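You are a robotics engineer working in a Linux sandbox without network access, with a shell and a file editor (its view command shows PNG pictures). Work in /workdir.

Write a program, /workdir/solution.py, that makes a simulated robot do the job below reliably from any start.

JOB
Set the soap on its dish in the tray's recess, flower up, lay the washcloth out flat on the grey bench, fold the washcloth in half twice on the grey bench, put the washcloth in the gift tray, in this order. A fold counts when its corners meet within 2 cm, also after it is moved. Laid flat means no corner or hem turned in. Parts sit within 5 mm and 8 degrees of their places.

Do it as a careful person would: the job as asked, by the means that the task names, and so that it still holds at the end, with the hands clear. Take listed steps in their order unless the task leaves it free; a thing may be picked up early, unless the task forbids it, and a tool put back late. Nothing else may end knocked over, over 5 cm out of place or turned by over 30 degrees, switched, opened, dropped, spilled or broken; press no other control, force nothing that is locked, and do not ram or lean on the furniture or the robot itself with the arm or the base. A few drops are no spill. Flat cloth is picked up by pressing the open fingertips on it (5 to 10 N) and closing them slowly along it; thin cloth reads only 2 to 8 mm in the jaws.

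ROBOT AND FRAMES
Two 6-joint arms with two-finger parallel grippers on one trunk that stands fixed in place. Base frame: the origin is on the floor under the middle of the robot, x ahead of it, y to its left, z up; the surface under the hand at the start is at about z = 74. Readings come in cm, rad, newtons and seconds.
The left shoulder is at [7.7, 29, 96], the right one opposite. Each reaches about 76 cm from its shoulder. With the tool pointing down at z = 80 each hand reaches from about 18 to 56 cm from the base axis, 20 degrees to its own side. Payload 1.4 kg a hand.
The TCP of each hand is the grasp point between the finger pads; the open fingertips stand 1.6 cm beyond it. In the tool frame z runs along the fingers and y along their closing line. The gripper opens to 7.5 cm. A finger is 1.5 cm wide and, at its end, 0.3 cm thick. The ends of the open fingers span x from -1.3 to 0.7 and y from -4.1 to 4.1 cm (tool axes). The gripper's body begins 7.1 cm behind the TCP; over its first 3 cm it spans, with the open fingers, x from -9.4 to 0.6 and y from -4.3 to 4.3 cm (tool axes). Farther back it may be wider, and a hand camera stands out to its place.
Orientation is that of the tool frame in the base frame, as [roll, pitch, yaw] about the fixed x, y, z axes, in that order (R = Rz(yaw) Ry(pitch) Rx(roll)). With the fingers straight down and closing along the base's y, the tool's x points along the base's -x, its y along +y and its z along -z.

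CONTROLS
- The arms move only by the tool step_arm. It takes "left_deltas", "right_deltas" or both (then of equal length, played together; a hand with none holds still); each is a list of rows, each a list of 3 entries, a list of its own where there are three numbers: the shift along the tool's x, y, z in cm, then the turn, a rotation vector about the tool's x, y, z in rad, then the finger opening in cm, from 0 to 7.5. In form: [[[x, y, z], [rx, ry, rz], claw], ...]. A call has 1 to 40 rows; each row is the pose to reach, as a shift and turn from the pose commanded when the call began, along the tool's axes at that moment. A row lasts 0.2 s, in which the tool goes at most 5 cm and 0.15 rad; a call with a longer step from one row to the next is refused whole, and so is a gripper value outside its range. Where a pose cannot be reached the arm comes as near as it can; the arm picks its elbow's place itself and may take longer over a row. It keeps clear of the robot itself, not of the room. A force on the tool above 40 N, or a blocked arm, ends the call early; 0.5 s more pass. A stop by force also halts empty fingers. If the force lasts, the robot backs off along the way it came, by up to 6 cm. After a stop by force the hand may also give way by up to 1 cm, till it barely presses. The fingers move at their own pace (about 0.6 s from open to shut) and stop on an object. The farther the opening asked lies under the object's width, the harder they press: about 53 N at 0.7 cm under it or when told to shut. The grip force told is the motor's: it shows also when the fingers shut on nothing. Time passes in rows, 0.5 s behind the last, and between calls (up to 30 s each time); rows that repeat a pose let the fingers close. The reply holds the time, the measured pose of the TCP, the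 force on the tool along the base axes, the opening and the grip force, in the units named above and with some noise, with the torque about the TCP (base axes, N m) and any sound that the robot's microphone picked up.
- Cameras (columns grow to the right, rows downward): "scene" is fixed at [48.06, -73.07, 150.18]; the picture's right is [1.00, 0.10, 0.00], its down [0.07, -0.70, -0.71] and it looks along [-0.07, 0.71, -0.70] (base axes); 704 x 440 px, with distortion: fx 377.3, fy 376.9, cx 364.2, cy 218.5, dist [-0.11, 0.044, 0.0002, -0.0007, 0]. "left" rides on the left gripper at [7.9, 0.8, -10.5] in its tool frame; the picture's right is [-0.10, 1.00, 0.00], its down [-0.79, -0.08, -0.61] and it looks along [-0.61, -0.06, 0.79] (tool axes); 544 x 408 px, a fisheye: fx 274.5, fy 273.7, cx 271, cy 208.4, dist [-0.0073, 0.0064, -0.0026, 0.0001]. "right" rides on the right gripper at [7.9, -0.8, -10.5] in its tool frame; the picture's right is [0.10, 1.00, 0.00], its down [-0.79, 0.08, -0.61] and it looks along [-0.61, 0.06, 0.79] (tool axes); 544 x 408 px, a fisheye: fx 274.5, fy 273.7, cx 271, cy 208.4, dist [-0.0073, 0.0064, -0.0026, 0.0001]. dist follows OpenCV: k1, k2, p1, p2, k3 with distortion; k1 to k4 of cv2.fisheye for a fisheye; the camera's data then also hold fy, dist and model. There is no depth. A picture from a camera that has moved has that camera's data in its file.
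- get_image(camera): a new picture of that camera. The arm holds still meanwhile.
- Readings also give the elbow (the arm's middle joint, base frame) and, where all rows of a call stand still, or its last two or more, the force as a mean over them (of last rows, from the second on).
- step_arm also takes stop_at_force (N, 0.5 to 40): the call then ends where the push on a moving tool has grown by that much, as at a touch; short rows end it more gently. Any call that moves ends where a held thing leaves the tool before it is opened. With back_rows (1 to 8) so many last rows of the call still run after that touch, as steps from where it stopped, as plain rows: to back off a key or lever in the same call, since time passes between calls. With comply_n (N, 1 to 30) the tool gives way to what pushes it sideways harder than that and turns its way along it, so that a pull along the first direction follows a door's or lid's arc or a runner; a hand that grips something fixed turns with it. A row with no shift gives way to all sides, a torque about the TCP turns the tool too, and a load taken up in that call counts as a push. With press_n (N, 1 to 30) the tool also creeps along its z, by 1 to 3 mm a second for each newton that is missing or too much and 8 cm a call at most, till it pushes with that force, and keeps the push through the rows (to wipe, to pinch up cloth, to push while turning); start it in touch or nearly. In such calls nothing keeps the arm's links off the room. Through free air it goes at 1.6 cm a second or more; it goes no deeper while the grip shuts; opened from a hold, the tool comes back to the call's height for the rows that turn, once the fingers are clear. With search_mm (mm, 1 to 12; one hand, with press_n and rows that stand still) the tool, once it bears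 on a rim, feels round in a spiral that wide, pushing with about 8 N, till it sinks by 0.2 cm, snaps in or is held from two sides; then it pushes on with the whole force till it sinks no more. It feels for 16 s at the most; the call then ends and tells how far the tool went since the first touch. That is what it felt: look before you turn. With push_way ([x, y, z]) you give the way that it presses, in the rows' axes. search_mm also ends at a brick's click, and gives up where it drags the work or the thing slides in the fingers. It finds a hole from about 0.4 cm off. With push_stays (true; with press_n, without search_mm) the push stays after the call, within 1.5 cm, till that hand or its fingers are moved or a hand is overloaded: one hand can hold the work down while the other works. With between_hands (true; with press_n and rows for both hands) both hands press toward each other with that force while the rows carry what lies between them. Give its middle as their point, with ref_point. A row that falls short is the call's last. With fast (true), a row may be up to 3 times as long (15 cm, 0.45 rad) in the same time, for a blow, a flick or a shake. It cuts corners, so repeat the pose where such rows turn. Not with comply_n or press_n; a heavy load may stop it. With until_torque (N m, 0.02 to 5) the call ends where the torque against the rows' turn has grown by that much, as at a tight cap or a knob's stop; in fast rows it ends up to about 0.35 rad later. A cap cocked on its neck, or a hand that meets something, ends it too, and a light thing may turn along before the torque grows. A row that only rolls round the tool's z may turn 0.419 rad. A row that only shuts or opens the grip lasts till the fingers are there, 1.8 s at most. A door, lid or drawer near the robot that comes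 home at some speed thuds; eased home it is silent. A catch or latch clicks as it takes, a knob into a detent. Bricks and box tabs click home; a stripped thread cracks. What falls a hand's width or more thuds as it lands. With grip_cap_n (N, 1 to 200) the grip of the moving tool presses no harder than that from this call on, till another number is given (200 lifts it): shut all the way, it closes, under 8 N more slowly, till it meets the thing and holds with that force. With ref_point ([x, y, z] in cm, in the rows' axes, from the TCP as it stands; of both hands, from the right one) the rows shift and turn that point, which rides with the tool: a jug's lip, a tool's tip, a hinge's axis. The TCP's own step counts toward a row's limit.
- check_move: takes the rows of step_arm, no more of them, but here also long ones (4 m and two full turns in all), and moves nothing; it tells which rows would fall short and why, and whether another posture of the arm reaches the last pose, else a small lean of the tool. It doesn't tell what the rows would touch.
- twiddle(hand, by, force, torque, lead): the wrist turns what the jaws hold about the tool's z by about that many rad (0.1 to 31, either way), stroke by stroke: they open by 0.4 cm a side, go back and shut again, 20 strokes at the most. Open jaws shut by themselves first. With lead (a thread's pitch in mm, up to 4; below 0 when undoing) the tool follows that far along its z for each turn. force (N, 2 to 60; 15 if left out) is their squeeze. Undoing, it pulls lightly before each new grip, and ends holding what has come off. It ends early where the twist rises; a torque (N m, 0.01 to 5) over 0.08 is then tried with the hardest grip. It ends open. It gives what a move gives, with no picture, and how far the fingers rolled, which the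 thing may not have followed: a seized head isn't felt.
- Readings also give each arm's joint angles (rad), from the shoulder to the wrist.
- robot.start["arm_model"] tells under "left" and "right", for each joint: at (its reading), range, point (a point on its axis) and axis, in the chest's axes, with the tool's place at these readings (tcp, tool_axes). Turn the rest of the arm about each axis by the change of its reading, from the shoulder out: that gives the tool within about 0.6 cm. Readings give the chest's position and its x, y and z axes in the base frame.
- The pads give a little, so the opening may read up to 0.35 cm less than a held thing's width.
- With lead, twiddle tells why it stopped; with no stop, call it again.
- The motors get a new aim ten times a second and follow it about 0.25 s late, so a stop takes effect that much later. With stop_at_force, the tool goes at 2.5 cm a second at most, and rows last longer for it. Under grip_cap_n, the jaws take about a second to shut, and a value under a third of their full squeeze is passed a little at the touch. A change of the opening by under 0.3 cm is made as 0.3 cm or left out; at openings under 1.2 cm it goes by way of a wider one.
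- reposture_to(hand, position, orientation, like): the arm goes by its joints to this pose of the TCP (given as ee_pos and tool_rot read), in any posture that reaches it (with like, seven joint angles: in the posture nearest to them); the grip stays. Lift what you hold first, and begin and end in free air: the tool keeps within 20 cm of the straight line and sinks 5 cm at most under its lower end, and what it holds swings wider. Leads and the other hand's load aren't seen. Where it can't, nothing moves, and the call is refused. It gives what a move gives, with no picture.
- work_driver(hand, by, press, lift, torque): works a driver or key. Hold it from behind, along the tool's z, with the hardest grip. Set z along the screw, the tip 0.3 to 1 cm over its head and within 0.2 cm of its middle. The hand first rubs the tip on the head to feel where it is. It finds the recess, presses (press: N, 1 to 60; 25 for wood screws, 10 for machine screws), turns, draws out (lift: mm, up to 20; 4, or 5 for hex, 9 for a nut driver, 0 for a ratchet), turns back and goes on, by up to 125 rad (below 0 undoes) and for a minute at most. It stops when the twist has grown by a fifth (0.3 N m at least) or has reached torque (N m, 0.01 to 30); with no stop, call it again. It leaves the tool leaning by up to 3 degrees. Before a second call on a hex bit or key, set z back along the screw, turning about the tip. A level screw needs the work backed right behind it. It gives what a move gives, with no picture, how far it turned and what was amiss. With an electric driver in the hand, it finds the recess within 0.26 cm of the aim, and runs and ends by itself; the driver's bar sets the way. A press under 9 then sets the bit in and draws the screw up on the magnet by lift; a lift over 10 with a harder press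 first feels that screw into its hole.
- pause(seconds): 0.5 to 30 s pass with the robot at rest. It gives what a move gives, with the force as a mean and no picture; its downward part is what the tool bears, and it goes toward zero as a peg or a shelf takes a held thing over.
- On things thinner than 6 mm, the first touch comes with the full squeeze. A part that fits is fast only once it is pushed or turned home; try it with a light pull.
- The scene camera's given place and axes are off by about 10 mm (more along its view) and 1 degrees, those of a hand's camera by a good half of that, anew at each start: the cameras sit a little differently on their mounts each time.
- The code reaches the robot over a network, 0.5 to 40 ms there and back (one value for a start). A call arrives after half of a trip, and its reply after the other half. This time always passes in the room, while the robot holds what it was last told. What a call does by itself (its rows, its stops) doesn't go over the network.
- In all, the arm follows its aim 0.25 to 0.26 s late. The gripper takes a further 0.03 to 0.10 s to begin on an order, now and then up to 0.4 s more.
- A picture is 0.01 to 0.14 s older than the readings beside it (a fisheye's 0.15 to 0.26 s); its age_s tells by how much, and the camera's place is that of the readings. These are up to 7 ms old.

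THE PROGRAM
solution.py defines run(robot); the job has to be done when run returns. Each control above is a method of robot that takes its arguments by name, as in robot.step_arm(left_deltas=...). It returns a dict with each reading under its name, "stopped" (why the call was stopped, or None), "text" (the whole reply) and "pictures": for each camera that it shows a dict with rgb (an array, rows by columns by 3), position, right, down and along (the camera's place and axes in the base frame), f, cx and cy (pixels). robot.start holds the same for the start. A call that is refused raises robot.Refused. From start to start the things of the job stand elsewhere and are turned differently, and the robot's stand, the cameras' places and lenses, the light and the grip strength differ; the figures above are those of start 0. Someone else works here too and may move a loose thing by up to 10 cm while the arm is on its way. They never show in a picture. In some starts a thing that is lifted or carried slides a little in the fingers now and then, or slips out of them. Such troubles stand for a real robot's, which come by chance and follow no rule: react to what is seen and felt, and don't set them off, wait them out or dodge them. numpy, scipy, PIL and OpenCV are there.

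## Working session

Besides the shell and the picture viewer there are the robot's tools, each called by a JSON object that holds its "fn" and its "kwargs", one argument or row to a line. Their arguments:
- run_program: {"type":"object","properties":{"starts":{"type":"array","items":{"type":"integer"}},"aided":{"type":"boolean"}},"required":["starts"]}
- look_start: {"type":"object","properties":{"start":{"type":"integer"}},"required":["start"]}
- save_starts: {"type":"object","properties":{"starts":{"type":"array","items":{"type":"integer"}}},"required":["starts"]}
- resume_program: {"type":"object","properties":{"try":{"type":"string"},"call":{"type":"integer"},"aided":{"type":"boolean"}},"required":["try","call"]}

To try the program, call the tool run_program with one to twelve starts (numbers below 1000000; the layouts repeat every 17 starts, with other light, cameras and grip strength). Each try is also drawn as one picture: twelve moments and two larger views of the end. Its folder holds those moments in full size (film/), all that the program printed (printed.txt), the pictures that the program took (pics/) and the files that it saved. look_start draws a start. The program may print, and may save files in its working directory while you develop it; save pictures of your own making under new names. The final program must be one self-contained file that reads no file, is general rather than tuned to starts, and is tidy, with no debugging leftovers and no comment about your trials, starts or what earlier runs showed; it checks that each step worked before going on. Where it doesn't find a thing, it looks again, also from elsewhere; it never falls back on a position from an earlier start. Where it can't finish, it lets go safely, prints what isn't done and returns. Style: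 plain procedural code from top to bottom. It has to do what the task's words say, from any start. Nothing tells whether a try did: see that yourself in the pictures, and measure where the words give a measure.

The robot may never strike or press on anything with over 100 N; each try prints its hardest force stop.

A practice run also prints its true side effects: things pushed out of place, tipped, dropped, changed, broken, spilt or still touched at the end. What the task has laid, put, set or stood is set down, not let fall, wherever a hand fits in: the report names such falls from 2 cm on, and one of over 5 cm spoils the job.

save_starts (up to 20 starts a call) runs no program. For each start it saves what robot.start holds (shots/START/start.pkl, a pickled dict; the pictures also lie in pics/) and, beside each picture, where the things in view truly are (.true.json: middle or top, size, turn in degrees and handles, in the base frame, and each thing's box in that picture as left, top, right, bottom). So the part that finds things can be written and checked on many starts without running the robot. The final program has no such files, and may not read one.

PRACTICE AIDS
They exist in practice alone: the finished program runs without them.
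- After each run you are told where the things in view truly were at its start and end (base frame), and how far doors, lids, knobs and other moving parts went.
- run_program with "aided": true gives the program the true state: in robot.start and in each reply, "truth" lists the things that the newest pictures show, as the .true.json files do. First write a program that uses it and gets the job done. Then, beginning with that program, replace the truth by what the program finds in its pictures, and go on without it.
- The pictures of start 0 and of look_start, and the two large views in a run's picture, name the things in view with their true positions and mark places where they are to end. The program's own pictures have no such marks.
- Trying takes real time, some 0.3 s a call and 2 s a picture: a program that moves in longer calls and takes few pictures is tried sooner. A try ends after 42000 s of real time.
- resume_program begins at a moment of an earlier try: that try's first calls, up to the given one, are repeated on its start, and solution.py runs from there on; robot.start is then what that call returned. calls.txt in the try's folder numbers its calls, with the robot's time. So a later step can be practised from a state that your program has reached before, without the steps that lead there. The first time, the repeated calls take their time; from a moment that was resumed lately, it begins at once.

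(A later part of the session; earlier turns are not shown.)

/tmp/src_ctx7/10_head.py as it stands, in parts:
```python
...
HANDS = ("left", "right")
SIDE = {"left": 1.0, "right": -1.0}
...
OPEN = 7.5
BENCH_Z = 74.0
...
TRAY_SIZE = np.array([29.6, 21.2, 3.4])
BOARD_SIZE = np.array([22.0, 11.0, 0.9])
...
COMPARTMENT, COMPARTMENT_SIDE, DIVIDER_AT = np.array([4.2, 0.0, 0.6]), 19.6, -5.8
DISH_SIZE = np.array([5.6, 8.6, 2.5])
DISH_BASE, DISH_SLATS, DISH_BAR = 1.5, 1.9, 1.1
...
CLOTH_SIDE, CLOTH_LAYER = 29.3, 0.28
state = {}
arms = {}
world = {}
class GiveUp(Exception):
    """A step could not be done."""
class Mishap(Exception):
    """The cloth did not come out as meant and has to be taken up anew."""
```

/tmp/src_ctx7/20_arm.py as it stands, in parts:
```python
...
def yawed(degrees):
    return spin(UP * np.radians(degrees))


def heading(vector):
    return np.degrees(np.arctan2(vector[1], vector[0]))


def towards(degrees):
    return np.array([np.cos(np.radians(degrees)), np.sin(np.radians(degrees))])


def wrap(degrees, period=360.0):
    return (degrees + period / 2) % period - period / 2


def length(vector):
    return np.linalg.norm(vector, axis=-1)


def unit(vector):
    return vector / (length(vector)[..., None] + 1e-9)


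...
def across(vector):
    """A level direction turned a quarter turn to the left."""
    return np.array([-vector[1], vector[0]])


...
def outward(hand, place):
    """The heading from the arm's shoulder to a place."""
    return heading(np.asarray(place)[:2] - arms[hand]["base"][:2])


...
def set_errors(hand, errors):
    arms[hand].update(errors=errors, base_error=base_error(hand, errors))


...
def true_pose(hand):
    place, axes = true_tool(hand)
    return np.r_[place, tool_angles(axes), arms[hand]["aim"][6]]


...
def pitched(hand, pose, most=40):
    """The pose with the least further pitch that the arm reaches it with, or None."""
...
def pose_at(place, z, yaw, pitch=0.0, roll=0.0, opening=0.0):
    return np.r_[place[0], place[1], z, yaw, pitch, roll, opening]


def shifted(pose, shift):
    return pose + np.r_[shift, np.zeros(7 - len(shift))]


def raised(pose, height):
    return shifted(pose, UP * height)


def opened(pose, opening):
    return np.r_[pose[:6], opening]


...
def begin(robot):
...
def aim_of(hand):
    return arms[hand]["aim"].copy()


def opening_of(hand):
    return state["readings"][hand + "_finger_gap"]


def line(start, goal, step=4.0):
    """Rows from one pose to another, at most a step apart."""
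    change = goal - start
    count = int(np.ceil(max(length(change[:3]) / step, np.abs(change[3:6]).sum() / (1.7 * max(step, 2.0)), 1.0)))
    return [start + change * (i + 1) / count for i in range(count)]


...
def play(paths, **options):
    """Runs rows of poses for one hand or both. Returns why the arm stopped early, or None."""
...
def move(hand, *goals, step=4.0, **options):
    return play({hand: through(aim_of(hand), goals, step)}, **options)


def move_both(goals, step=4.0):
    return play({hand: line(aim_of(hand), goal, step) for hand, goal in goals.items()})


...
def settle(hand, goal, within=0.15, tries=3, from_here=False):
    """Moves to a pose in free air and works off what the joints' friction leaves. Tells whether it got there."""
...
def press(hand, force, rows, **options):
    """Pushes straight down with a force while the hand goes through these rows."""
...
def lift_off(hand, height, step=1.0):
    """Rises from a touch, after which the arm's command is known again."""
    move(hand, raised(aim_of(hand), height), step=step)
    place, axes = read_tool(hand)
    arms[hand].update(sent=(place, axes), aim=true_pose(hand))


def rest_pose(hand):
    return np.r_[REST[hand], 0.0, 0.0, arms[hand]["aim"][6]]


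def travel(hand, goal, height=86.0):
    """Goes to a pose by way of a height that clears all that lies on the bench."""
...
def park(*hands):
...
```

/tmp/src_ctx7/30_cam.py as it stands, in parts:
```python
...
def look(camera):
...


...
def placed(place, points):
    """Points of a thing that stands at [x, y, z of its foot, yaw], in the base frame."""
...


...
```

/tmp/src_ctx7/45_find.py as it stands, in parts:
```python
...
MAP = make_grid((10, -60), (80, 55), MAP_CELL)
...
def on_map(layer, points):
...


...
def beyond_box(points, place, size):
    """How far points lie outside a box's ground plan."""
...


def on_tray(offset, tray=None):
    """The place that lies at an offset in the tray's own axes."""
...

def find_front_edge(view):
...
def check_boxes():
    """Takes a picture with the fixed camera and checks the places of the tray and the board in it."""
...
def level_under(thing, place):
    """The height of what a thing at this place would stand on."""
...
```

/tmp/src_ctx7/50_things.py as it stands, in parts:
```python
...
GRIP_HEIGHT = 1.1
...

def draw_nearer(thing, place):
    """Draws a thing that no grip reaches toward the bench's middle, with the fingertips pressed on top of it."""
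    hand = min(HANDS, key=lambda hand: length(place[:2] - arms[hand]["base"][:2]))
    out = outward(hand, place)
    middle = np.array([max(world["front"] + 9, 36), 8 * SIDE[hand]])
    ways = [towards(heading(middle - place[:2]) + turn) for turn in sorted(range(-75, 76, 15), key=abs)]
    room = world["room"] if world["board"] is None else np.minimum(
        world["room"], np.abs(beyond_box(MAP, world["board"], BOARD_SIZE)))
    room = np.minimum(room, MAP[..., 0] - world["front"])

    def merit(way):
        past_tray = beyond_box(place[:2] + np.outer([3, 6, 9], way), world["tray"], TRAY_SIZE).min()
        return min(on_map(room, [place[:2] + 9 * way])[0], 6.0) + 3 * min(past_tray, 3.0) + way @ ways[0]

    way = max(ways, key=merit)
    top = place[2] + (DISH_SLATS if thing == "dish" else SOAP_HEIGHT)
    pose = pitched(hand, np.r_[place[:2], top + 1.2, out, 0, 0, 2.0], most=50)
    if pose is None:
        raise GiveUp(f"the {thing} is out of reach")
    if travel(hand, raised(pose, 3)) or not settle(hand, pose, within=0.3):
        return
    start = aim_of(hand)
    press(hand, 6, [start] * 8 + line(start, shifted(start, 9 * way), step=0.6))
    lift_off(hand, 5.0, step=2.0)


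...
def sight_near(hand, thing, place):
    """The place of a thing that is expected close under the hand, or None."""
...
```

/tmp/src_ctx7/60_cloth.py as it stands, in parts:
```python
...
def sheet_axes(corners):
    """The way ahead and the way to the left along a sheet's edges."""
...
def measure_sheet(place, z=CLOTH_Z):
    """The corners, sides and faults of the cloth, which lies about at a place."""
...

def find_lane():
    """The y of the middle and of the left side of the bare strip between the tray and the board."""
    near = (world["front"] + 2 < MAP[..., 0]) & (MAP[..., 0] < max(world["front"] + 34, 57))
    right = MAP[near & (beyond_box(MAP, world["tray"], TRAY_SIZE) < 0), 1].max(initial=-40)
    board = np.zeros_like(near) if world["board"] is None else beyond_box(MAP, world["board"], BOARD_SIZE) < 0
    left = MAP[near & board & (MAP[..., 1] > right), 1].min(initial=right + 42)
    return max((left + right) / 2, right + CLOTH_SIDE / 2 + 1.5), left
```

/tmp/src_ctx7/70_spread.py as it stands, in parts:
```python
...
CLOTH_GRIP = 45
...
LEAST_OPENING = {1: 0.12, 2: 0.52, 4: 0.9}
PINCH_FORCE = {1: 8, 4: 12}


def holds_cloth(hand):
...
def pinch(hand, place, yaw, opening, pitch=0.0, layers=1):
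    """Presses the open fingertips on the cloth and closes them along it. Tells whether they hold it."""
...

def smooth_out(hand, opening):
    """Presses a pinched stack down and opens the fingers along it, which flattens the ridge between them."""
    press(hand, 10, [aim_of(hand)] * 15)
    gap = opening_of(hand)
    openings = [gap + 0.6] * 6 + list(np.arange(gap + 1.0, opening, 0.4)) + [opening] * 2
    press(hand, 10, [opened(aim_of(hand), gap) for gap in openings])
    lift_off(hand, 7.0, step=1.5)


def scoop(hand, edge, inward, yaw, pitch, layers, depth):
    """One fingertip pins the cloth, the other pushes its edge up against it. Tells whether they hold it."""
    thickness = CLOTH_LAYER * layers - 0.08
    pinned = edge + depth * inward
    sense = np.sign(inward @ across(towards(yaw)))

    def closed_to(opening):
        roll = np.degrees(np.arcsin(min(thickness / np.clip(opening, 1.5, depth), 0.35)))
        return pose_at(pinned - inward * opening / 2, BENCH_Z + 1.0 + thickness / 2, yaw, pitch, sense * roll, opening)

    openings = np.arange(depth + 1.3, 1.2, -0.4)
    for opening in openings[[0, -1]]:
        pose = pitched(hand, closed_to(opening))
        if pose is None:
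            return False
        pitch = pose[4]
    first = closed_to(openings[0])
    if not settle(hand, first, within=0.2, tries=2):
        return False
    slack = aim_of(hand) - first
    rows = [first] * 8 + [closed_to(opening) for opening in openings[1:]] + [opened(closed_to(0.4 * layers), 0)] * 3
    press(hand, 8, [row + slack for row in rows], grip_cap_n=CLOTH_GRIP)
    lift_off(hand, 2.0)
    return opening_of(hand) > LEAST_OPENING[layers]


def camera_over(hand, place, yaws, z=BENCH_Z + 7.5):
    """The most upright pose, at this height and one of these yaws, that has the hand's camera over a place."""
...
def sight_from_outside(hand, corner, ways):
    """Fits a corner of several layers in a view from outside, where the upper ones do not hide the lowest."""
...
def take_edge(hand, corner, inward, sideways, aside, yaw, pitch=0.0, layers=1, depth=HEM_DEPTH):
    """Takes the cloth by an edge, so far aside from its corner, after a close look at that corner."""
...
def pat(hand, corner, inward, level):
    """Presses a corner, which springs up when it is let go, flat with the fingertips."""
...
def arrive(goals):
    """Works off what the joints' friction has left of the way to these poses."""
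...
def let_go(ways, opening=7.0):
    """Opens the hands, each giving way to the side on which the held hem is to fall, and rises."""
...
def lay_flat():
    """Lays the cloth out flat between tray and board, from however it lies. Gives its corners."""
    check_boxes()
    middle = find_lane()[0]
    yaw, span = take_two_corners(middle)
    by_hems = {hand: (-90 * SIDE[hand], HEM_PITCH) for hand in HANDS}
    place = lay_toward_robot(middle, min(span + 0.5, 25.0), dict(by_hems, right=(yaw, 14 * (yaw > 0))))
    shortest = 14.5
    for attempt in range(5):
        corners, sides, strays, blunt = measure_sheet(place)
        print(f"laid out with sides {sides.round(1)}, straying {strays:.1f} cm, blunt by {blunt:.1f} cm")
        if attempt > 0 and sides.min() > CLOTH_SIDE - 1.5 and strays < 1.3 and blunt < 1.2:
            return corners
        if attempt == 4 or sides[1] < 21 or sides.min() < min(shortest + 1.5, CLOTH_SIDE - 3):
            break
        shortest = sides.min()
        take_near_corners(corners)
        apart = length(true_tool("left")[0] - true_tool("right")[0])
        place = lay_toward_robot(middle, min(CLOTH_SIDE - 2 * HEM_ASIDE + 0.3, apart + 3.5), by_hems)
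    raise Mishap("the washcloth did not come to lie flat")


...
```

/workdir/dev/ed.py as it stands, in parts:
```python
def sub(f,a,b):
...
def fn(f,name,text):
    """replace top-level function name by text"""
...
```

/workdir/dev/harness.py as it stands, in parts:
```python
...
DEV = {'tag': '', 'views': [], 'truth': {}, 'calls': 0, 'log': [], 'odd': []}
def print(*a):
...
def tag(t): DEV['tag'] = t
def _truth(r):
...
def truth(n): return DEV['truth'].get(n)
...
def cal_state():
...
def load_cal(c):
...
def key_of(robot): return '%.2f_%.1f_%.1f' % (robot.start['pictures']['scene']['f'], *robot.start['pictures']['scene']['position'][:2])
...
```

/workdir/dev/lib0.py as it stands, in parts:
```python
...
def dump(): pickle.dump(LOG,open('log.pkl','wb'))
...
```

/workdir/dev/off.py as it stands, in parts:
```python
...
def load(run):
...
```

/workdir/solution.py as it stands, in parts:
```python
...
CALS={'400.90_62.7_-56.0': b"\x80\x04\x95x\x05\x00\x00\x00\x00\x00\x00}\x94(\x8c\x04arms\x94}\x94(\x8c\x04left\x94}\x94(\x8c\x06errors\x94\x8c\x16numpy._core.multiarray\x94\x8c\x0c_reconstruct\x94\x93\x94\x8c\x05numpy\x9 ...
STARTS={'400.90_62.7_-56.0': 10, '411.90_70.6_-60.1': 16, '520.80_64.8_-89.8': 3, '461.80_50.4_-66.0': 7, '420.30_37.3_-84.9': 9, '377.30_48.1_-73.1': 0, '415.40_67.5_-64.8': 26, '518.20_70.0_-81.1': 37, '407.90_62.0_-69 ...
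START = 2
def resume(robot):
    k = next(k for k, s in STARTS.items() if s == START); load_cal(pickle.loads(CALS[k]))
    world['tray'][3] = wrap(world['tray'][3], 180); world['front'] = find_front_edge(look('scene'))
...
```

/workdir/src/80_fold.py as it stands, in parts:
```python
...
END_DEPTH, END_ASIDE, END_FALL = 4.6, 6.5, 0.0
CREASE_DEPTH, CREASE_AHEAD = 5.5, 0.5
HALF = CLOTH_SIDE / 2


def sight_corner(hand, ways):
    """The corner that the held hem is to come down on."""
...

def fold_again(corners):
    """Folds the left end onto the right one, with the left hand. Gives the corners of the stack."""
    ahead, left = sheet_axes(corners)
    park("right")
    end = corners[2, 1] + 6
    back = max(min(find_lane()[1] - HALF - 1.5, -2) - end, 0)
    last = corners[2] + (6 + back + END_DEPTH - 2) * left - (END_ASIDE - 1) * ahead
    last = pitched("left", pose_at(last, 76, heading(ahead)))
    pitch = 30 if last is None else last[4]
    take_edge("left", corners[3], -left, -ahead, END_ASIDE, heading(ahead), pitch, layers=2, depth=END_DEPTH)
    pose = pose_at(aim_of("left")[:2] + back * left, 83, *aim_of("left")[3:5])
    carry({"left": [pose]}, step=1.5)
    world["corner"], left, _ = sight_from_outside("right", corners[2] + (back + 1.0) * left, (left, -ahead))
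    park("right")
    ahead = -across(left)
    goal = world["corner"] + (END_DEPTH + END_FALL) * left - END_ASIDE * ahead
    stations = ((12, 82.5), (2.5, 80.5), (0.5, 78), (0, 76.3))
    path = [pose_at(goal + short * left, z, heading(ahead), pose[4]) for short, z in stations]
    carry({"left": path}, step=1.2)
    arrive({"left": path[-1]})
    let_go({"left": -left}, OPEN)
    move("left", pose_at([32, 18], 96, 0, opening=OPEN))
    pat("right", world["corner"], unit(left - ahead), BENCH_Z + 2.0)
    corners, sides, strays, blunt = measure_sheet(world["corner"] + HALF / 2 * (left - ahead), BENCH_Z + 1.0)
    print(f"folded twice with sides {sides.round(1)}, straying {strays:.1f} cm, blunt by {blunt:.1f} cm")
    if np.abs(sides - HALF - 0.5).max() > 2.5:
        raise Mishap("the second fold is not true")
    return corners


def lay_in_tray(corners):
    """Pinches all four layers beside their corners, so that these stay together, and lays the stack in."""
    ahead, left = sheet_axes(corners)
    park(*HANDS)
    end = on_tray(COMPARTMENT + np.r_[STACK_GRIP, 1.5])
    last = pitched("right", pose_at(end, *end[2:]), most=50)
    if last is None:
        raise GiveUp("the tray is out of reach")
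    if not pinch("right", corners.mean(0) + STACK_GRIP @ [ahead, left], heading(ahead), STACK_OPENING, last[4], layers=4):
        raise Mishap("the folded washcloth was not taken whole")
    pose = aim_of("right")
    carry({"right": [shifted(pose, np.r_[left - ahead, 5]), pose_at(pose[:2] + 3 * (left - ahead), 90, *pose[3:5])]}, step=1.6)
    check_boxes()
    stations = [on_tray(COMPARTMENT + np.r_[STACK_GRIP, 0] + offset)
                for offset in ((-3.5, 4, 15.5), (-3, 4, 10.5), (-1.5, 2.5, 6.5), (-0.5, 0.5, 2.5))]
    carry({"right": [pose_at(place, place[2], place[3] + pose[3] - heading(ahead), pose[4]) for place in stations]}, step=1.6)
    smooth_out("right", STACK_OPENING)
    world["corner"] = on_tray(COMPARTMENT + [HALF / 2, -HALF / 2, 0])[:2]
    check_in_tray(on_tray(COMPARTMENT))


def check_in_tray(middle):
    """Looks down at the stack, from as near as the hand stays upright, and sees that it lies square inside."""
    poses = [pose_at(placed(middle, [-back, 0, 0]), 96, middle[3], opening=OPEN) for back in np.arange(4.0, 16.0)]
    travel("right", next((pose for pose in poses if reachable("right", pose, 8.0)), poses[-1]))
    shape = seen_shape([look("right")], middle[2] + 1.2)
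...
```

```bash
cd /workdir; python3 - <<'E'
import sys; sys.path.insert(0,'dev')
from ed import *
F='80_fold.py'
fn(F,'fold_again','''def fold_again(corners):
    """Folds the right end onto the left one, with the right hand. Gives the corners of the stack."""
    ahead, left = sheet_axes(corners)
    park("left")
    back = max(corners[3, 1] - max(find_lane()[1] + HALF + 7.5, 8), 0)
    last = corners[3] - (back + END_DEPTH - 2) * left - (END_ASIDE - 1) * ahead
    last = pitched("right", pose_at(last, 76, heading(ahead)))
    pitch = 30 if last is None else last[4]
    take_edge("right", corners[2], left, -ahead, END_ASIDE, heading(ahead), pitch, layers=2, depth=END_DEPTH)
    pose = pose_at(aim_of("right")[:2] - back * left, 83, *aim_of("right")[3:5])
    carry({"right": [pose]}, step=1.5)
    world["corner"], right, _ = sight_from_outside("left", corners[3] - (back + 1.0) * left, (-left, -ahead))
    park("left")
    ahead = across(right)
    goal = world["corner"] + (END_DEPTH + END_FALL) * right - END_ASIDE * ahead
    stations = ((12, 82.5), (2.5, 80.5), (0.5, 78), (0, 76.3))
    path = [pose_at(goal + short * right, z, heading(ahead), pose[4]) for short, z in stations]
    carry({"right": path}, step=1.2)
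    arrive({"right": path[-1]})
    let_go({"right": -right}, OPEN)
    move("right", pose_at([32, -18], 96, 0, opening=OPEN))
    pat("left", world["corner"], unit(right - ahead), BENCH_Z + 2.0)
    corners, sides, strays, blunt = measure_sheet(world["corner"] + HALF / 2 * (right - ahead), BENCH_Z + 1.0)
    print(f"folded twice with sides {sides.round(1)}, straying {strays:.1f} cm, blunt by {blunt:.1f} cm")
    if np.abs(sides - HALF - 0.5).max() > 2.5:
        raise Mishap("the second fold is not true")
    return corners
''')
fn(F,'lay_in_tray','''def lay_in_tray(corners):
    """Takes the stack by its crease and draws it over the tray's rim, so that its corners trail taut."""
    ahead, left = sheet_axes(corners)
    park(*HANDS)
    check_boxes()
    grip = np.array([CREASE_AHEAD, CREASE_DEPTH - HALF / 2 - 0.4])
    held = corners.mean(0) + grip @ [ahead, left]
    stations = [on_tray(COMPARTMENT + np.r_[grip + [0, short], z]) for short, z in TRAY_WAY]
    poses = [pose_at(held, BENCH_Z + 1.5, heading(ahead))] + [pose_at(place, *place[2:]) for place in stations]
    poses = [pitched("right", pose) for pose in poses]
    if any(pose is None for pose in poses):
        raise GiveUp("the tray is out of reach")
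    pitch = max(pose[4] for pose in poses)
    travel("right", pose_at(held - 2 * left, BENCH_Z + 7.5, heading(ahead), pitch, opening=OPEN))
    if not scoop("right", held - CREASE_DEPTH * left, left, heading(ahead), pitch, 4, CREASE_DEPTH):
        raise Mishap("the folded washcloth was not taken whole")
    pitch = aim_of("right")[4]
    lifted = pose_at(held - 1.5 * left, stations[0][2], heading(ahead), pitch)
    carry({"right": [lifted] + [pose_at(place, *place[2:], pitch) for place in stations]}, step=1.3)
    tray_left = across(towards(stations[-1][3]))
    press("right", 5, [aim_of("right")] * 8)
    let_go({"right": -tray_left}, 5.5)
    world["corner"] = on_tray(COMPARTMENT + [HALF / 2, HALF / 2, 0])[:2]
    check_in_tray(on_tray(COMPARTMENT))
''')
sub(F,"HALF = CLOTH_SIDE / 2\n","""HALF = CLOTH_SIDE / 2
# The held crease's way into the tray: how far short of its place, and how high over the floor.
TRAY_WAY = ((14.5, 7.2), (9.0, 6.2), (3.0, 4.6), (0.5, 3.4), (-0.6, 2.0))
""")
F='60_cloth.py'
fn(F,'find_lane','''def find_lane():
    """The y of the middle and of the right side of the bare strip between the tray and the board."""
    near = (world["front"] + 2 < MAP[..., 0]) & (MAP[..., 0] < max(world["front"] + 34, 57))
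    right = MAP[near & (beyond_box(MAP, world["tray"], TRAY_SIZE) < 0), 1].max(initial=-40)
    board = np.zeros_like(near) if world["board"] is None else beyond_box(MAP, world["board"], BOARD_SIZE) < 0
    left = MAP[near & board & (MAP[..., 1] > right), 1].min(initial=right + 42)
    return max((left + right) / 2 + 0.5, right + CLOTH_SIDE / 2 + 2.5), right
''')
F='70_spread.py'
sub(F,"sides.min() > CLOTH_SIDE - 1.5 and","sides.min() > CLOTH_SIDE - 0.45 - 0.25 * attempt and")
s=open('src/'+F).read(); a=s.index('def smooth_out'); b=s.index('def scoop'); s=s[:a]+s[b:]
s=s.replace("PINCH_FORCE = {1: 8, 4: 12}\n","")
open('src/'+F,'w').write(s)
fn(F,'pinch','''def pinch(hand, place, yaw, opening):
    """Presses the open fingertips on the cloth and closes them along it. Tells whether they hold it."""
    level = level_under("cloth", np.asarray(place)) + CLOTH_LAYER
    poses = (pitched(hand, pose_at(place, level + 1.0, yaw + turn, opening=opening), most=46)
             for turn in (0, 15, -15, 30, -30, 45, -45))
    pose = next((pose for pose in poses if pose is not None), None)
    if pose is None or travel(hand, raised(pose, 3), height=level + 8) or not settle(hand, pose, 0.25, tries=2):
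        return False
    openings = [opening] * 8 + list(np.arange(opening - 0.4, 1.4, -0.4)) + [0] * 4
    press(hand, 8, [opened(aim_of(hand), gap) for gap in openings], grip_cap_n=CLOTH_GRIP)
    lift_off(hand, 2.0)
    return holds_cloth(hand)
''')
F='50_things.py'
fn(F,'draw_nearer','''def drawing_way(hand, place):
    """The way toward the bench's middle along which a thing has the most room."""
    middle = np.array([max(world["front"] + 9, 36), 8 * SIDE[hand]])
    ways = [towards(heading(middle - place[:2]) + turn) for turn in sorted(range(-75, 76, 15), key=abs)]
    room = world["room"] if world["board"] is None else np.minimum(
        world["room"], np.abs(beyond_box(MAP, world["board"], BOARD_SIZE)))
    room = np.minimum(room, MAP[..., 0] - world["front"])

    def merit(way):
        past_tray = beyond_box(place[:2] + np.outer([3, 6, 9], way), world["tray"], TRAY_SIZE).min()
        return min(on_map(room, [place[:2] + 9 * way])[0], 6.0) + 3 * min(past_tray, 3.0) + way @ ways[0]

    return max(ways, key=merit)


def far_grips(hand, thing, place):
    """Leaning grips that do for drawing a thing along: across it, or on one of the dish's end bars."""
    out = outward(hand, place)
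    yaw = out + wrap(place[3] + 90 - out, 180) * (thing == "dish")
    poses = [pose_at(place, place[2] + GRIP_HEIGHT + 0.4, yaw, opening=OPEN)]
    for end in (1, -1) if thing == "dish" else ():
        bar = placed(place, [0, end * (DISH_SIZE[1] - DISH_BAR) / 2, DISH_SLATS + 0.9])
        poses.append(pose_at(bar, bar[2], out + wrap(place[3] - out, 180), opening=3.6))
    return sorted((pose for pose in (pitched(hand, pose, most=46) for pose in poses) if pose is not None),
                  key=lambda pose: pose[4])


def draw_nearer(thing, place):
    """Draws a thing that no upright grip reaches along the bench, toward its middle."""
    hand = min(HANDS, key=lambda hand: length(place[:2] - arms[hand]["base"][:2]))
    poses = far_grips(hand, thing, place)
    if not poses:
        raise GiveUp(f"the {thing} is out of reach")
    if travel(hand, raised(poses[0], 3.5)):
        return
    place = sight_near(hand, thing, place)
    poses = [] if place is None else far_grips(hand, thing, place)
    if not poses:
        return
    pose = min(poses, key=lambda pose: length(pose[:4] - aim_of(hand)[:4]))
    if settle(hand, raised(pose, 1.5), within=0.2) and settle(hand, pose, within=0.2, tries=1):
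        start = opened(aim_of(hand), 0)
        rows = [aim_of(hand)] * 9 + [start] * 8 + line(start, shifted(start, 9 * drawing_way(hand, place)), step=0.6)
        press(hand, 3, rows, grip_cap_n=25)
        play({hand: [opened(aim_of(hand), opening_of(hand) + 1.2)] * 3})
    lift_off(hand, 5.0, step=1.5)
''')
E
cat > dev/d7.py <<'E'
_calibrate = calibrate
def calibrate():
    k = key_of(state['robot'])
    if k in CALS:
        load_cal(pickle.loads(CALS[k])); move_both({h: opened(rest_pose(h), OPEN) for h in HANDS})
        world['tray'][3] = wrap(world['tray'][3], 180); world['front'] = find_front_edge(look('scene'))
    else:
        _calibrate(); pickle.dump((k, cal_state()), open('cal.pkl', 'wb'))
def own(): return np.array(truth('washcloth')['own_corners'])
def rel(ahead):
    C = own()[DEV['order']]; return np.c_[(C[1:, :2] - C[0, :2]) @ np.c_[ahead, -across(ahead)], C[1:, 2] - C[0, 2]].round(1).tolist()
def spread_xy():
    C = own()[:, :2]; return round(length(C[:, None] - C).max(), 2)
def pictures(name, hand, z=0.0, yaw0=0.0):
    c = own()[:, :2].mean(0)
    for i, (yaw, pitch, off, h) in enumerate(((-90, 25, 0, 81), (-130, 0, 0, 81)) if hand == 'left' else ((-30, 20, -1, 81), (-80, 20, 0, 81))):
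        try:
            pose = pose_at(c + off * towards(yaw0 + yaw), h + z, yaw0 + yaw, pitch, opening=OPEN)
            if i == 1 and hand == 'left': pose = camera_over(hand, c + [4.5, 4.5], [-105, -120, -135], h + z)
            (travel if i == 0 else move)(hand, pose)
            tag(f'{name}_p{i}'); look(hand)
        except (GiveUp, Mishap) as e: print('pic', i, e)
    park(hand)
_carry = carry
def carry(paths, step=3.0):
    if state['readings']['time_s'] > 800 and 'lay_flat' in DEV['stack']: raise Late()
    if DEV['stack'][-1:] != ['lay_in_tray']: return _carry(paths, step)
    path = paths['right']; a = towards(world['tray'][3])
    for i, part in enumerate((path[:1], path[1:2], path[2:3], path[3:4], path[4:])):
        _carry({'right': part}, step); tag(f'way{i}'); _truth(state['robot'].get_image(camera='scene')) if i not in (1, 3, 4) else look('scene')
        p = true_pose('right'); print('WAY', i, 'gap', opening_of('right'), 'pitch', p[4].round(), rel(a), 'A', ((own()[DEV['order'][0]] - p[:3]) @ yawed(p[3])).round(1).tolist())
_fold1 = fold_in_half
def fold_in_half(corners):
    C = own(); near = np.argsort(C[:, 0])[:2]; far = np.argsort(C[:, 0])[2:]
    Cc, B = near[np.argsort(C[near, 1])]; D, A = far[np.argsort(C[far, 1])]; DEV['order'] = [A, B, Cc, D]
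    return _fold1(corners)
_lay = lay_in_tray
def lay_in_tray(corners):
    print('FOLDED', rel(sheet_axes(corners)[0]), 'spread', spread_xy())
    park('right'); pictures('fold2', 'left')
    ok = True
    try: _lay(corners)
    except Mishap as m:
        ok = False; print('mishap', m)
        if 'neatly' not in str(m): raise
    m = on_tray(COMPARTMENT); print('INTRAY', rel(towards(m[3])), 'spread', spread_xy(), 'ok', ok, 'at', ((own()[:, :2].mean(0) - m[:2]) @ yawed(m[3])[:2, :2]).round(1), 'top', truth('washcloth')['top_z'])
    pictures('tray', 'right', 3.0, world['tray'][3])
class Late(Exception): pass
_pack = pack_cloth
def pack_cloth():
    try: _pack()
    except Late: pass
E
python3 dev/mk.py dev/d7.py; cat dev/off.py | head -60; python3 - <<'E'
import sys,pickle,numpy as np
sys.argv=['x']
exec(''.join(open(f).read() for f in sorted(__import__('glob').glob('/workdir/src/*.py'))))
for s in (14,8,6,0,4,7):
    L=pickle.load(open(f'/workdir/runs/022_start{s}/log.pkl','rb')); c=L['cal']
    for h in HANDS:
        arms[h]={'base':np.array([6.0,30*SIDE[h],82.0])}
    P=pickle.load(open(f'/workdir/shots/{s}/start.pkl','rb'))
    class R: start=P
    begin(R)
    for h in HANDS: arms[h].update(c['arms'][h]); set_errors(h,arms[h]['errors'])
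    world.update(c['world'])
    if s==14:
        print([p.round(1).tolist() for p in far_grips('left','dish',np.array([63.9,6.8,74,14]))])
        print([p.round(1).tolist() for p in far_grips('left','soap',np.array([66.9,6.8,74,14]))])
    print(s,np.round(find_lane(),1),[ (lambda p:p if p is None else p[4])(pitched('right',pose_at(q,*q[2:]))) for q in [on_tray(COMPARTMENT+np.r_[0.5,-2.2+a,z]) for a,z in TRAY_WAY]])
E
```

```text
"""offline: from off import *; V=load('runs/006_start0') -> views (made lazily)"""
import sys,pickle,glob,os,time
os.chdir('/workdir')
exec(''.join(open(f).read() for f in sorted(glob.glob('src/*.py'))))
np.set_printoptions(precision=2,suppress=True,linewidth=200)
from sheet import sheet
class _R: pass
def load(run):
    L=pickle.load(open((run if run.startswith('runs') else 'runs/'+run)+'/log.pkl','rb')); r=_R(); r.start=L['start']; begin(r); c=L['cal']
    for h in HANDS: arms[h].update(c['arms'][h]); set_errors(h,arms[h]['errors'])
    state.update(bench_tint=c['tint']); world.update(c['world'])
    if c['scene'] is not None: state['scene_errors']=c['scene']
    return L['views']
def mv(e):
    state['readings']=e['readings']; v=make_view(e['camera'],e['picture']); v['e']=e; return v
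def top(e,centre,half=30,cell=0.15,z=74.3,marks=True):
    v=e if 'eye' in e else mv(e); e=v['e']; g=make_grid(np.array(centre)-half,np.array(centre)+half,cell)[::-1,::-1]
    im=np.nan_to_num(top_view(v,e['picture']['rgb'][:,:,::-1].astype(np.float32),g,z)).astype(np.uint8).copy()
    px=lambda p:tuple(int(x) for x in((g[0,0]-np.array(p)[:2])/cell)[::-1])
    t=e['truth'].get('washcloth')
    if t and marks:
        for i,c in enumerate(t['own_corners']):
            q=on_level(v,project(v,np.array(c))[None],z)[0]; cv2.circle(im,px(q),3,(0,0,255),-1); cv2.putText(im,str(i),px(q),0,.6,(0,255,255),2)
    return im,px
[[63.0, 10.4, 76.8, 14.0, 40.0, 0.0, 3.6]]
[[66.9, 6.8, 75.5, -20.9, 46.0, 0.0, 7.5]]
14 [ -5.1 -24. ] [np.float64(4.0), np.float64(4.0), np.float64(6.0), np.float64(6.0), np.float64(6.0)]
8 [ -9.2 -26.4] [np.float64(6.0), np.float64(12.0), np.float64(18.0), np.float64(20.0), np.float64(22.0)]
6 [-10.  -28.6] [np.float64(22.0), np.float64(22.0), np.float64(26.0), np.float64(26.0), np.float64(28.0)]
0 [  0.3 -19.4] [np.float64(32.0), np.float64(28.0), np.float64(24.0), np.float64(24.0), np.float64(22.0)]
4 [10.9 -8.8] [np.float64(18.0), np.float64(10.0), np.float64(2.0), np.float64(0.0), np.float64(0.0)]
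7 [  8.2 -10.2] [np.float64(4.0), np.float64(0.0), np.float64(0.0), np.float64(0.0), np.float64(0.0)]
```

{"fn": "run_program", "kwargs": {
  "starts": [0,2,3,4,6,7,8,9,10,11,13,14],
  "aided": true
}}

```text
start 0: the program ran to its end; ended at 583 s after 356 calls; force stops 0; side effects: none; picture: runs/024_start0/film.png
truly, at the start (base frame, cm): wooden gift tray middle [55.9, -31.4, 75.7], turned 173.0 degrees; soap dish middle [54.0, 34.5, 76.1], turned -3.0 degrees; round soap middle [48.8, 8.3, 75.2], turned -11.0 degrees; washcloth middle [52.7, -4.7, 76.4], its own corners [[55.6, 1.1, 74.3], [46.8, -4.0, 74.3], [49.0, -19.6, 75.3], [58.9, 1.4, 74.3]], 31% lying open; grey bench top [73.5, -3.5, 74.0], turned -90.0 degrees; gift tray top [60.1, -31.9, 74.6], turned 173.0 degrees; dish board middle [53.7, 29.5, 74.4], turned -93.0 degrees
truly, at the end (base frame, cm): wooden gift tray middle [55.9, -31.4, 75.7], turned 173.0 degrees; soap dish middle [45.8, -30.2, 78.0], turned -8.0 degrees; round soap middle [45.6, -30.1, 79.9], turned -9.0 degrees; washcloth middle [60.8, -31.7, 75.8], its own corners [[68.2, -24.6, 74.9], [67.9, -24.7, 75.5], [67.6, -24.7, 76.1], [68.3, -25.9, 77.0]], 26% lying open; grey bench top [73.5, -3.5, 74.0], turned -90.0 degrees; gift tray top [60.1, -31.9, 74.6], turned 173.0 degrees; dish board middle [53.7, 29.5, 74.4], turned -93.0 degrees

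start 2: the program ran to its end; ended at 438 s after 266 calls; force stops 0; side effects: none; picture: runs/024_start2/film.png
truly, at the start (base frame, cm): wooden gift tray middle [38.8, -30.9, 75.7], turned -178.0 degrees; soap dish middle [24.8, 25.7, 75.2], turned 171.0 degrees; round soap middle [33.9, 10.5, 75.2], turned 24.0 degrees; washcloth middle [37.7, -4.8, 76.4], its own corners [[40.6, 1.1, 74.3], [31.8, -4.0, 74.3], [34.0, -20.1, 74.3], [43.7, 1.4, 74.3]], 31% lying open; grey bench top [58.5, -3.5, 74.0], turned -90.0 degrees; gift tray top [43.0, -30.7, 74.6], turned -178.0 degrees; dish board middle [37.6, 27.9, 74.4], turned -90.0 degrees
truly, at the end (base frame, cm): wooden gift tray middle [38.9, -30.7, 75.7], turned -178.0 degrees; soap dish middle [28.8, -30.8, 78.0], turned -178.0 degrees; round soap middle [28.7, -30.9, 79.9], turned 26.0 degrees; washcloth middle [43.1, -31.1, 75.9], its own corners [[49.9, -23.6, 74.9], [50.0, -23.5, 75.6], [49.3, -23.0, 76.1], [48.8, -24.5, 77.1]], 26% lying open; grey bench top [58.5, -3.5, 74.0], turned -90.0 degrees; gift tray top [43.1, -30.6, 74.6], turned -178.0 degrees; dish board middle [37.6, 27.9, 74.4], turned -90.0 degrees

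start 3: the program ran to its end; ended at 455 s after 286 calls; force stops 0; side effects: none; picture: runs/024_start3/film.png
truly, at the start (base frame, cm): wooden gift tray middle [47.1, -32.5, 75.7], turned 165.0 degrees; soap dish middle [45.6, 32.5, 76.1], turned -3.0 degrees; round soap middle [30.7, 21.0, 75.2], turned -85.0 degrees; washcloth middle [42.7, -4.7, 76.4], its own corners [[45.6, 1.1, 74.3], [36.8, -4.0, 74.3], [39.1, -19.0, 75.8], [48.8, 1.6, 74.3]], 31% lying open; grey bench top [63.5, -3.5, 74.0], turned -90.0 degrees; gift tray top [51.2, -33.6, 74.6], turned 165.0 degrees; dish board middle [45.3, 27.5, 74.4], turned -93.0 degrees
truly, at the end (base frame, cm): wooden gift tray middle [47.1, -32.5, 75.7], turned 165.0 degrees; soap dish middle [37.2, -29.7, 78.0], turned -15.0 degrees; round soap middle [37.3, -29.7, 79.9], turned -79.0 degrees; washcloth middle [51.2, -33.3, 76.0], its own corners [[60.1, -28.1, 74.9], [59.7, -28.5, 75.5], [59.7, -28.0, 76.1], [59.5, -29.0, 76.9]], 25% lying open; grey bench top [63.5, -3.5, 74.0], turned -90.0 degrees; gift tray top [51.2, -33.6, 74.6], turned 165.0 degrees; dish board middle [45.3, 27.5, 74.4], turned -93.0 degrees

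start 4: the program ran to its end; ended at 469 s after 285 calls; force stops 0; side effects: none; picture: runs/024_start4/film.png
truly, at the start (base frame, cm): wooden gift tray middle [47.8, -22.1, 75.7], turned 168.0 degrees; soap dish middle [34.8, 17.0, 75.2], turned 14.0 degrees; round soap middle [57.7, 13.0, 75.2], turned -32.0 degrees; washcloth middle [47.7, 5.2, 76.4], its own corners [[50.6, 11.1, 74.3], [41.8, 6.0, 74.3], [44.1, -10.1, 74.3], [53.6, 11.4, 74.3]], 31% lying open; grey bench top [68.5, 6.5, 74.0], turned -90.0 degrees; gift tray top [51.9, -23.0, 74.6], turned 168.0 degrees; dish board middle [49.6, 40.5, 74.4], turned -87.0 degrees
truly, at the end (base frame, cm): wooden gift tray middle [47.8, -22.0, 75.7], turned 168.0 degrees; soap dish middle [37.8, -19.7, 78.0], turned 168.0 degrees; round soap middle [37.9, -19.6, 79.9], turned -32.0 degrees; washcloth middle [51.2, -23.5, 76.0], its own corners [[58.9, -16.9, 74.9], [58.4, -17.0, 75.5], [58.5, -16.7, 76.1], [58.3, -17.5, 77.1]], 25% lying open; grey bench top [68.5, 6.5, 74.0], turned -90.0 degrees; gift tray top [51.9, -22.9, 74.6], turned 168.0 degrees; dish board middle [49.6, 40.5, 74.4], turned -87.0 degrees

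start 6: the program ran to its end; ended at 427 s after 249 calls; force stops 0; side effects: none; picture: runs/024_start6/film.png
truly, at the start (base frame, cm): wooden gift tray middle [57.9, -40.1, 75.7], turned -172.0 degrees; soap dish middle [40.2, 8.6, 75.2], turned -4.0 degrees; round soap middle [40.2, -2.3, 75.2], turned -119.0 degrees; washcloth middle [52.6, -14.8, 76.5], its own corners [[55.6, -9.0, 74.3], [46.8, -14.0, 74.3], [49.0, -30.2, 74.3], [58.5, -8.6, 74.3]], 31% lying open; grey bench top [73.5, -13.5, 74.0], turned -90.0 degrees; gift tray top [62.1, -39.6, 74.6], turned -172.0 degrees; dish board middle [55.6, 19.5, 74.4], turned -114.0 degrees
truly, at the end (base frame, cm): wooden gift tray middle [57.9, -40.1, 75.7], turned -172.0 degrees; soap dish middle [47.9, -41.6, 78.0], turned -172.0 degrees; round soap middle [47.8, -41.4, 79.9], turned -123.0 degrees; washcloth middle [62.3, -39.2, 75.9], its own corners [[67.9, -31.2, 74.9], [67.8, -30.9, 75.5], [68.6, -31.2, 76.1], [68.9, -32.2, 77.1]], 26% lying open; grey bench top [73.5, -13.5, 74.0], turned -90.0 degrees; gift tray top [62.1, -39.6, 74.6], turned -172.0 degrees; dish board middle [55.6, 19.5, 74.4], turned -114.0 degrees

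start 7: the program ran to its end; ended at 465 s after 282 calls; force stops 0; side effects: none; picture: runs/024_start7/film.png
truly, at the start (base frame, cm): wooden gift tray middle [42.2, -22.2, 75.7], turned 174.0 degrees; soap dish middle [26.8, 30.0, 75.2], turned 0.0 degrees; round soap middle [47.6, 16.7, 75.2], turned -77.0 degrees; washcloth middle [37.6, 5.2, 76.5], its own corners [[40.6, 11.1, 74.3], [31.8, 6.0, 74.3], [34.0, -10.2, 74.3], [43.5, 11.4, 74.3]], 31% lying open; grey bench top [58.5, 6.5, 74.0], turned -90.0 degrees; gift tray top [46.4, -22.6, 74.6], turned 174.0 degrees; dish board middle [40.7, 37.0, 74.4], turned -77.0 degrees
truly, at the end (base frame, cm): wooden gift tray middle [42.2, -22.1, 75.7], turned 174.0 degrees; soap dish middle [32.0, -20.9, 78.0], turned -5.0 degrees; round soap middle [32.0, -21.1, 79.9], turned -77.0 degrees; washcloth middle [46.0, -23.0, 76.0], its own corners [[52.7, -15.7, 74.9], [52.3, -15.4, 75.4], [53.2, -15.6, 76.0], [52.8, -16.4, 76.9]], 25% lying open; grey bench top [58.5, 6.5, 74.0], turned -90.0 degrees; gift tray top [46.4, -22.6, 74.6], turned 174.0 degrees; dish board middle [40.7, 37.0, 74.4], turned -77.0 degrees

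start 8: the program ran to its end; ended at 518 s after 310 calls; force stops 0; side effects: none; picture: runs/024_start8/film.png
truly, at the start (base frame, cm): wooden gift tray middle [53.7, -40.6, 75.7], turned -158.0 degrees; soap dish middle [63.4, -11.6, 75.2], turned -41.0 degrees; round soap middle [36.4, 17.1, 75.2], turned 96.0 degrees; washcloth middle [47.6, -14.8, 76.5], its own corners [[50.6, -9.0, 74.3], [41.8, -14.0, 74.3], [44.0, -30.2, 74.3], [53.5, -8.6, 74.3]], 31% lying open; grey bench top [68.5, -13.5, 74.0], turned -90.0 degrees; gift tray top [57.6, -39.1, 74.6], turned -158.0 degrees; dish board middle [50.9, 17.8, 74.4], turned -72.0 degrees
truly, at the end (base frame, cm): wooden gift tray middle [53.7, -40.7, 75.7], turned -158.0 degrees; soap dish middle [44.4, -44.7, 78.0], turned -158.0 degrees; round soap middle [44.3, -44.7, 79.9], turned 106.0 degrees; washcloth middle [57.5, -38.4, 75.9], its own corners [[61.5, -29.3, 74.9], [61.2, -29.4, 75.5], [61.6, -29.2, 76.1], [62.2, -30.1, 77.1]], 26% lying open; grey bench top [68.5, -13.5, 74.0], turned -90.0 degrees; gift tray top [57.6, -39.1, 74.6], turned -158.0 degrees; dish board middle [50.9, 17.8, 74.4], turned -72.0 degrees

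start 9: the program ran to its end; ended at 487 s after 305 calls; force stops 0; side effects: none; picture: runs/024_start9/film.png
truly, at the start (base frame, cm): wooden gift tray middle [42.6, -36.1, 75.7], turned 179.0 degrees; soap dish middle [43.1, 32.7, 76.1], turned 10.0 degrees; round soap middle [27.8, 26.9, 75.2], turned 105.0 degrees; washcloth middle [42.6, -4.8, 76.5], its own corners [[45.6, 1.1, 74.3], [36.8, -4.0, 74.3], [39.0, -20.2, 74.3], [48.5, 1.4, 74.3]], 31% lying open; grey bench top [63.5, -3.5, 74.0], turned -90.0 degrees; gift tray top [46.8, -36.1, 74.6], turned 179.0 degrees; dish board middle [44.0, 27.7, 74.4], turned -80.0 degrees
truly, at the end (base frame, cm): wooden gift tray middle [42.6, -36.1, 75.7], turned 179.0 degrees; soap dish middle [32.5, -36.0, 78.0], turned -1.0 degrees; round soap middle [32.4, -35.9, 79.9], turned 103.0 degrees; washcloth middle [47.1, -35.9, 75.9], its own corners [[54.6, -29.5, 74.9], [54.2, -29.1, 75.4], [54.4, -29.0, 76.0], [54.8, -30.3, 76.9]], 26% lying open; grey bench top [63.5, -3.5, 74.0], turned -90.0 degrees; gift tray top [46.8, -36.2, 74.6], turned 179.0 degrees; dish board middle [44.1, 27.6, 74.4], turned -80.0 degrees

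start 10: the program ran to its end; ended at 456 s after 269 calls; force stops 0; side effects: none; picture: runs/024_start10/film.png
truly, at the start (base frame, cm): wooden gift tray middle [42.6, -30.0, 75.7], turned 178.0 degrees; soap dish middle [46.1, 39.8, 76.1], turned -8.0 degrees; round soap middle [29.7, 14.3, 75.2], turned -60.0 degrees; washcloth middle [42.6, 0.2, 76.5], its own corners [[45.6, 6.1, 74.3], [36.8, 1.0, 74.3], [39.0, -15.2, 74.3], [48.5, 6.4, 74.3]], 31% lying open; grey bench top [63.5, 1.5, 74.0], turned -90.0 degrees; gift tray top [46.8, -30.2, 74.6], turned 178.0 degrees; dish board middle [45.4, 34.9, 74.4], turned -98.0 degrees
truly, at the end (base frame, cm): wooden gift tray middle [42.6, -30.0, 75.7], turned 178.0 degrees; soap dish middle [32.5, -29.4, 78.0], turned -3.0 degrees; round soap middle [32.4, -29.4, 79.9], turned -61.0 degrees; washcloth middle [47.4, -30.2, 75.9], its own corners [[54.3, -22.7, 74.9], [53.9, -22.7, 75.6], [54.0, -22.8, 76.2], [53.9, -24.0, 77.1]], 24% lying open; grey bench top [63.5, 1.5, 74.0], turned -90.0 degrees; gift tray top [46.8, -30.2, 74.6], turned 178.0 degrees; dish board middle [45.4, 34.9, 74.4], turned -98.0 degrees

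start 11: the program ran to its end; ended at 460 s after 281 calls; force stops 0; side effects: none; picture: runs/024_start11/film.png
truly, at the start (base frame, cm): wooden gift tray middle [47.2, -40.0, 75.7], turned -173.0 degrees; soap dish middle [44.2, 22.0, 76.1], turned -21.0 degrees; round soap middle [58.6, 6.1, 75.2], turned -20.0 degrees; washcloth middle [42.7, -14.8, 76.4], its own corners [[45.6, -8.9, 74.3], [36.8, -14.0, 74.3], [39.0, -30.1, 74.3], [48.7, -8.6, 74.3]], 31% lying open; grey bench top [63.5, -13.5, 74.0], turned -90.0 degrees; gift tray top [51.4, -39.5, 74.6], turned -173.0 degrees; dish board middle [42.4, 17.3, 74.4], turned -111.0 degrees
truly, at the end (base frame, cm): wooden gift tray middle [47.3, -40.2, 75.7], turned -173.0 degrees; soap dish middle [37.3, -41.3, 78.0], turned -173.0 degrees; round soap middle [37.2, -41.4, 79.9], turned -44.0 degrees; washcloth middle [51.5, -38.9, 76.0], its own corners [[58.4, -31.6, 74.9], [57.8, -31.6, 75.5], [58.8, -31.8, 76.0], [58.4, -32.4, 76.8]], 25% lying open; grey bench top [63.5, -13.5, 74.0], turned -90.0 degrees; gift tray top [51.5, -39.7, 74.6], turned -173.0 degrees; dish board middle [42.4, 17.3, 74.4], turned -111.0 degrees

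start 13: the program ran to its end; ended at 483 s after 293 calls; force stops 0; side effects: none; picture: runs/024_start13/film.png
truly, at the start (base frame, cm): wooden gift tray middle [47.0, -36.0, 75.7], turned -174.0 degrees; soap dish middle [45.1, 31.4, 76.1], turned -5.0 degrees; round soap middle [43.1, 7.5, 75.2], turned -98.0 degrees; washcloth middle [42.6, -9.8, 76.5], its own corners [[45.6, -3.9, 74.3], [36.8, -9.0, 74.3], [39.0, -25.2, 74.3], [48.5, -3.6, 74.3]], 31% lying open; grey bench top [63.5, -8.5, 74.0], turned -90.0 degrees; gift tray top [51.2, -35.5, 74.6], turned -174.0 degrees; dish board middle [44.7, 26.5, 74.4], turned -95.0 degrees
truly, at the end (base frame, cm): wooden gift tray middle [47.0, -36.0, 75.7], turned -174.0 degrees; soap dish middle [36.9, -36.9, 78.0], turned -174.0 degrees; round soap middle [36.8, -37.2, 79.9], turned -97.0 degrees; washcloth middle [51.0, -35.4, 76.0], its own corners [[57.0, -27.4, 74.9], [56.5, -27.4, 75.5], [56.8, -27.4, 76.1], [57.1, -28.6, 76.8]], 25% lying open; grey bench top [63.5, -8.5, 74.0], turned -90.0 degrees; gift tray top [51.2, -35.5, 74.6], turned -174.0 degrees; dish board middle [44.7, 26.5, 74.4], turned -95.0 degrees

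start 14: the program ran to its end; ended at 491 s after 299 calls; force stops 0; side effects: none; picture: runs/024_start14/film.png
truly, at the start (base frame, cm): wooden gift tray middle [50.7, -36.1, 75.7], turned -172.0 degrees; soap dish middle [63.9, 6.8, 75.2], turned -166.0 degrees; round soap middle [34.2, -3.4, 75.2], turned -62.0 degrees; washcloth middle [47.6, -9.8, 76.5], its own corners [[50.6, -3.9, 74.3], [41.8, -9.0, 74.3], [44.0, -25.2, 74.3], [53.5, -3.6, 74.3]], 31% lying open; grey bench top [68.5, -8.5, 74.0], turned -90.0 degrees; gift tray top [54.9, -35.5, 74.6], turned -172.0 degrees; dish board middle [47.6, 24.5, 74.4], turned -71.0 degrees
truly, at the end (base frame, cm): wooden gift tray middle [50.7, -36.0, 75.7], turned -172.0 degrees; soap dish middle [40.7, -37.2, 78.0], turned -172.0 degrees; round soap middle [40.6, -37.2, 79.9], turned -57.0 degrees; washcloth middle [55.2, -35.1, 75.9], its own corners [[61.6, -27.7, 74.9], [61.7, -27.3, 75.5], [61.4, -27.1, 76.1], [61.5, -28.2, 76.9]], 26% lying open; grey bench top [68.5, -8.5, 74.0], turned -90.0 degrees; gift tray top [54.9, -35.5, 74.6], turned -172.0 degrees; dish board middle [47.6, 24.5, 74.4], turned -71.0 degrees
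```

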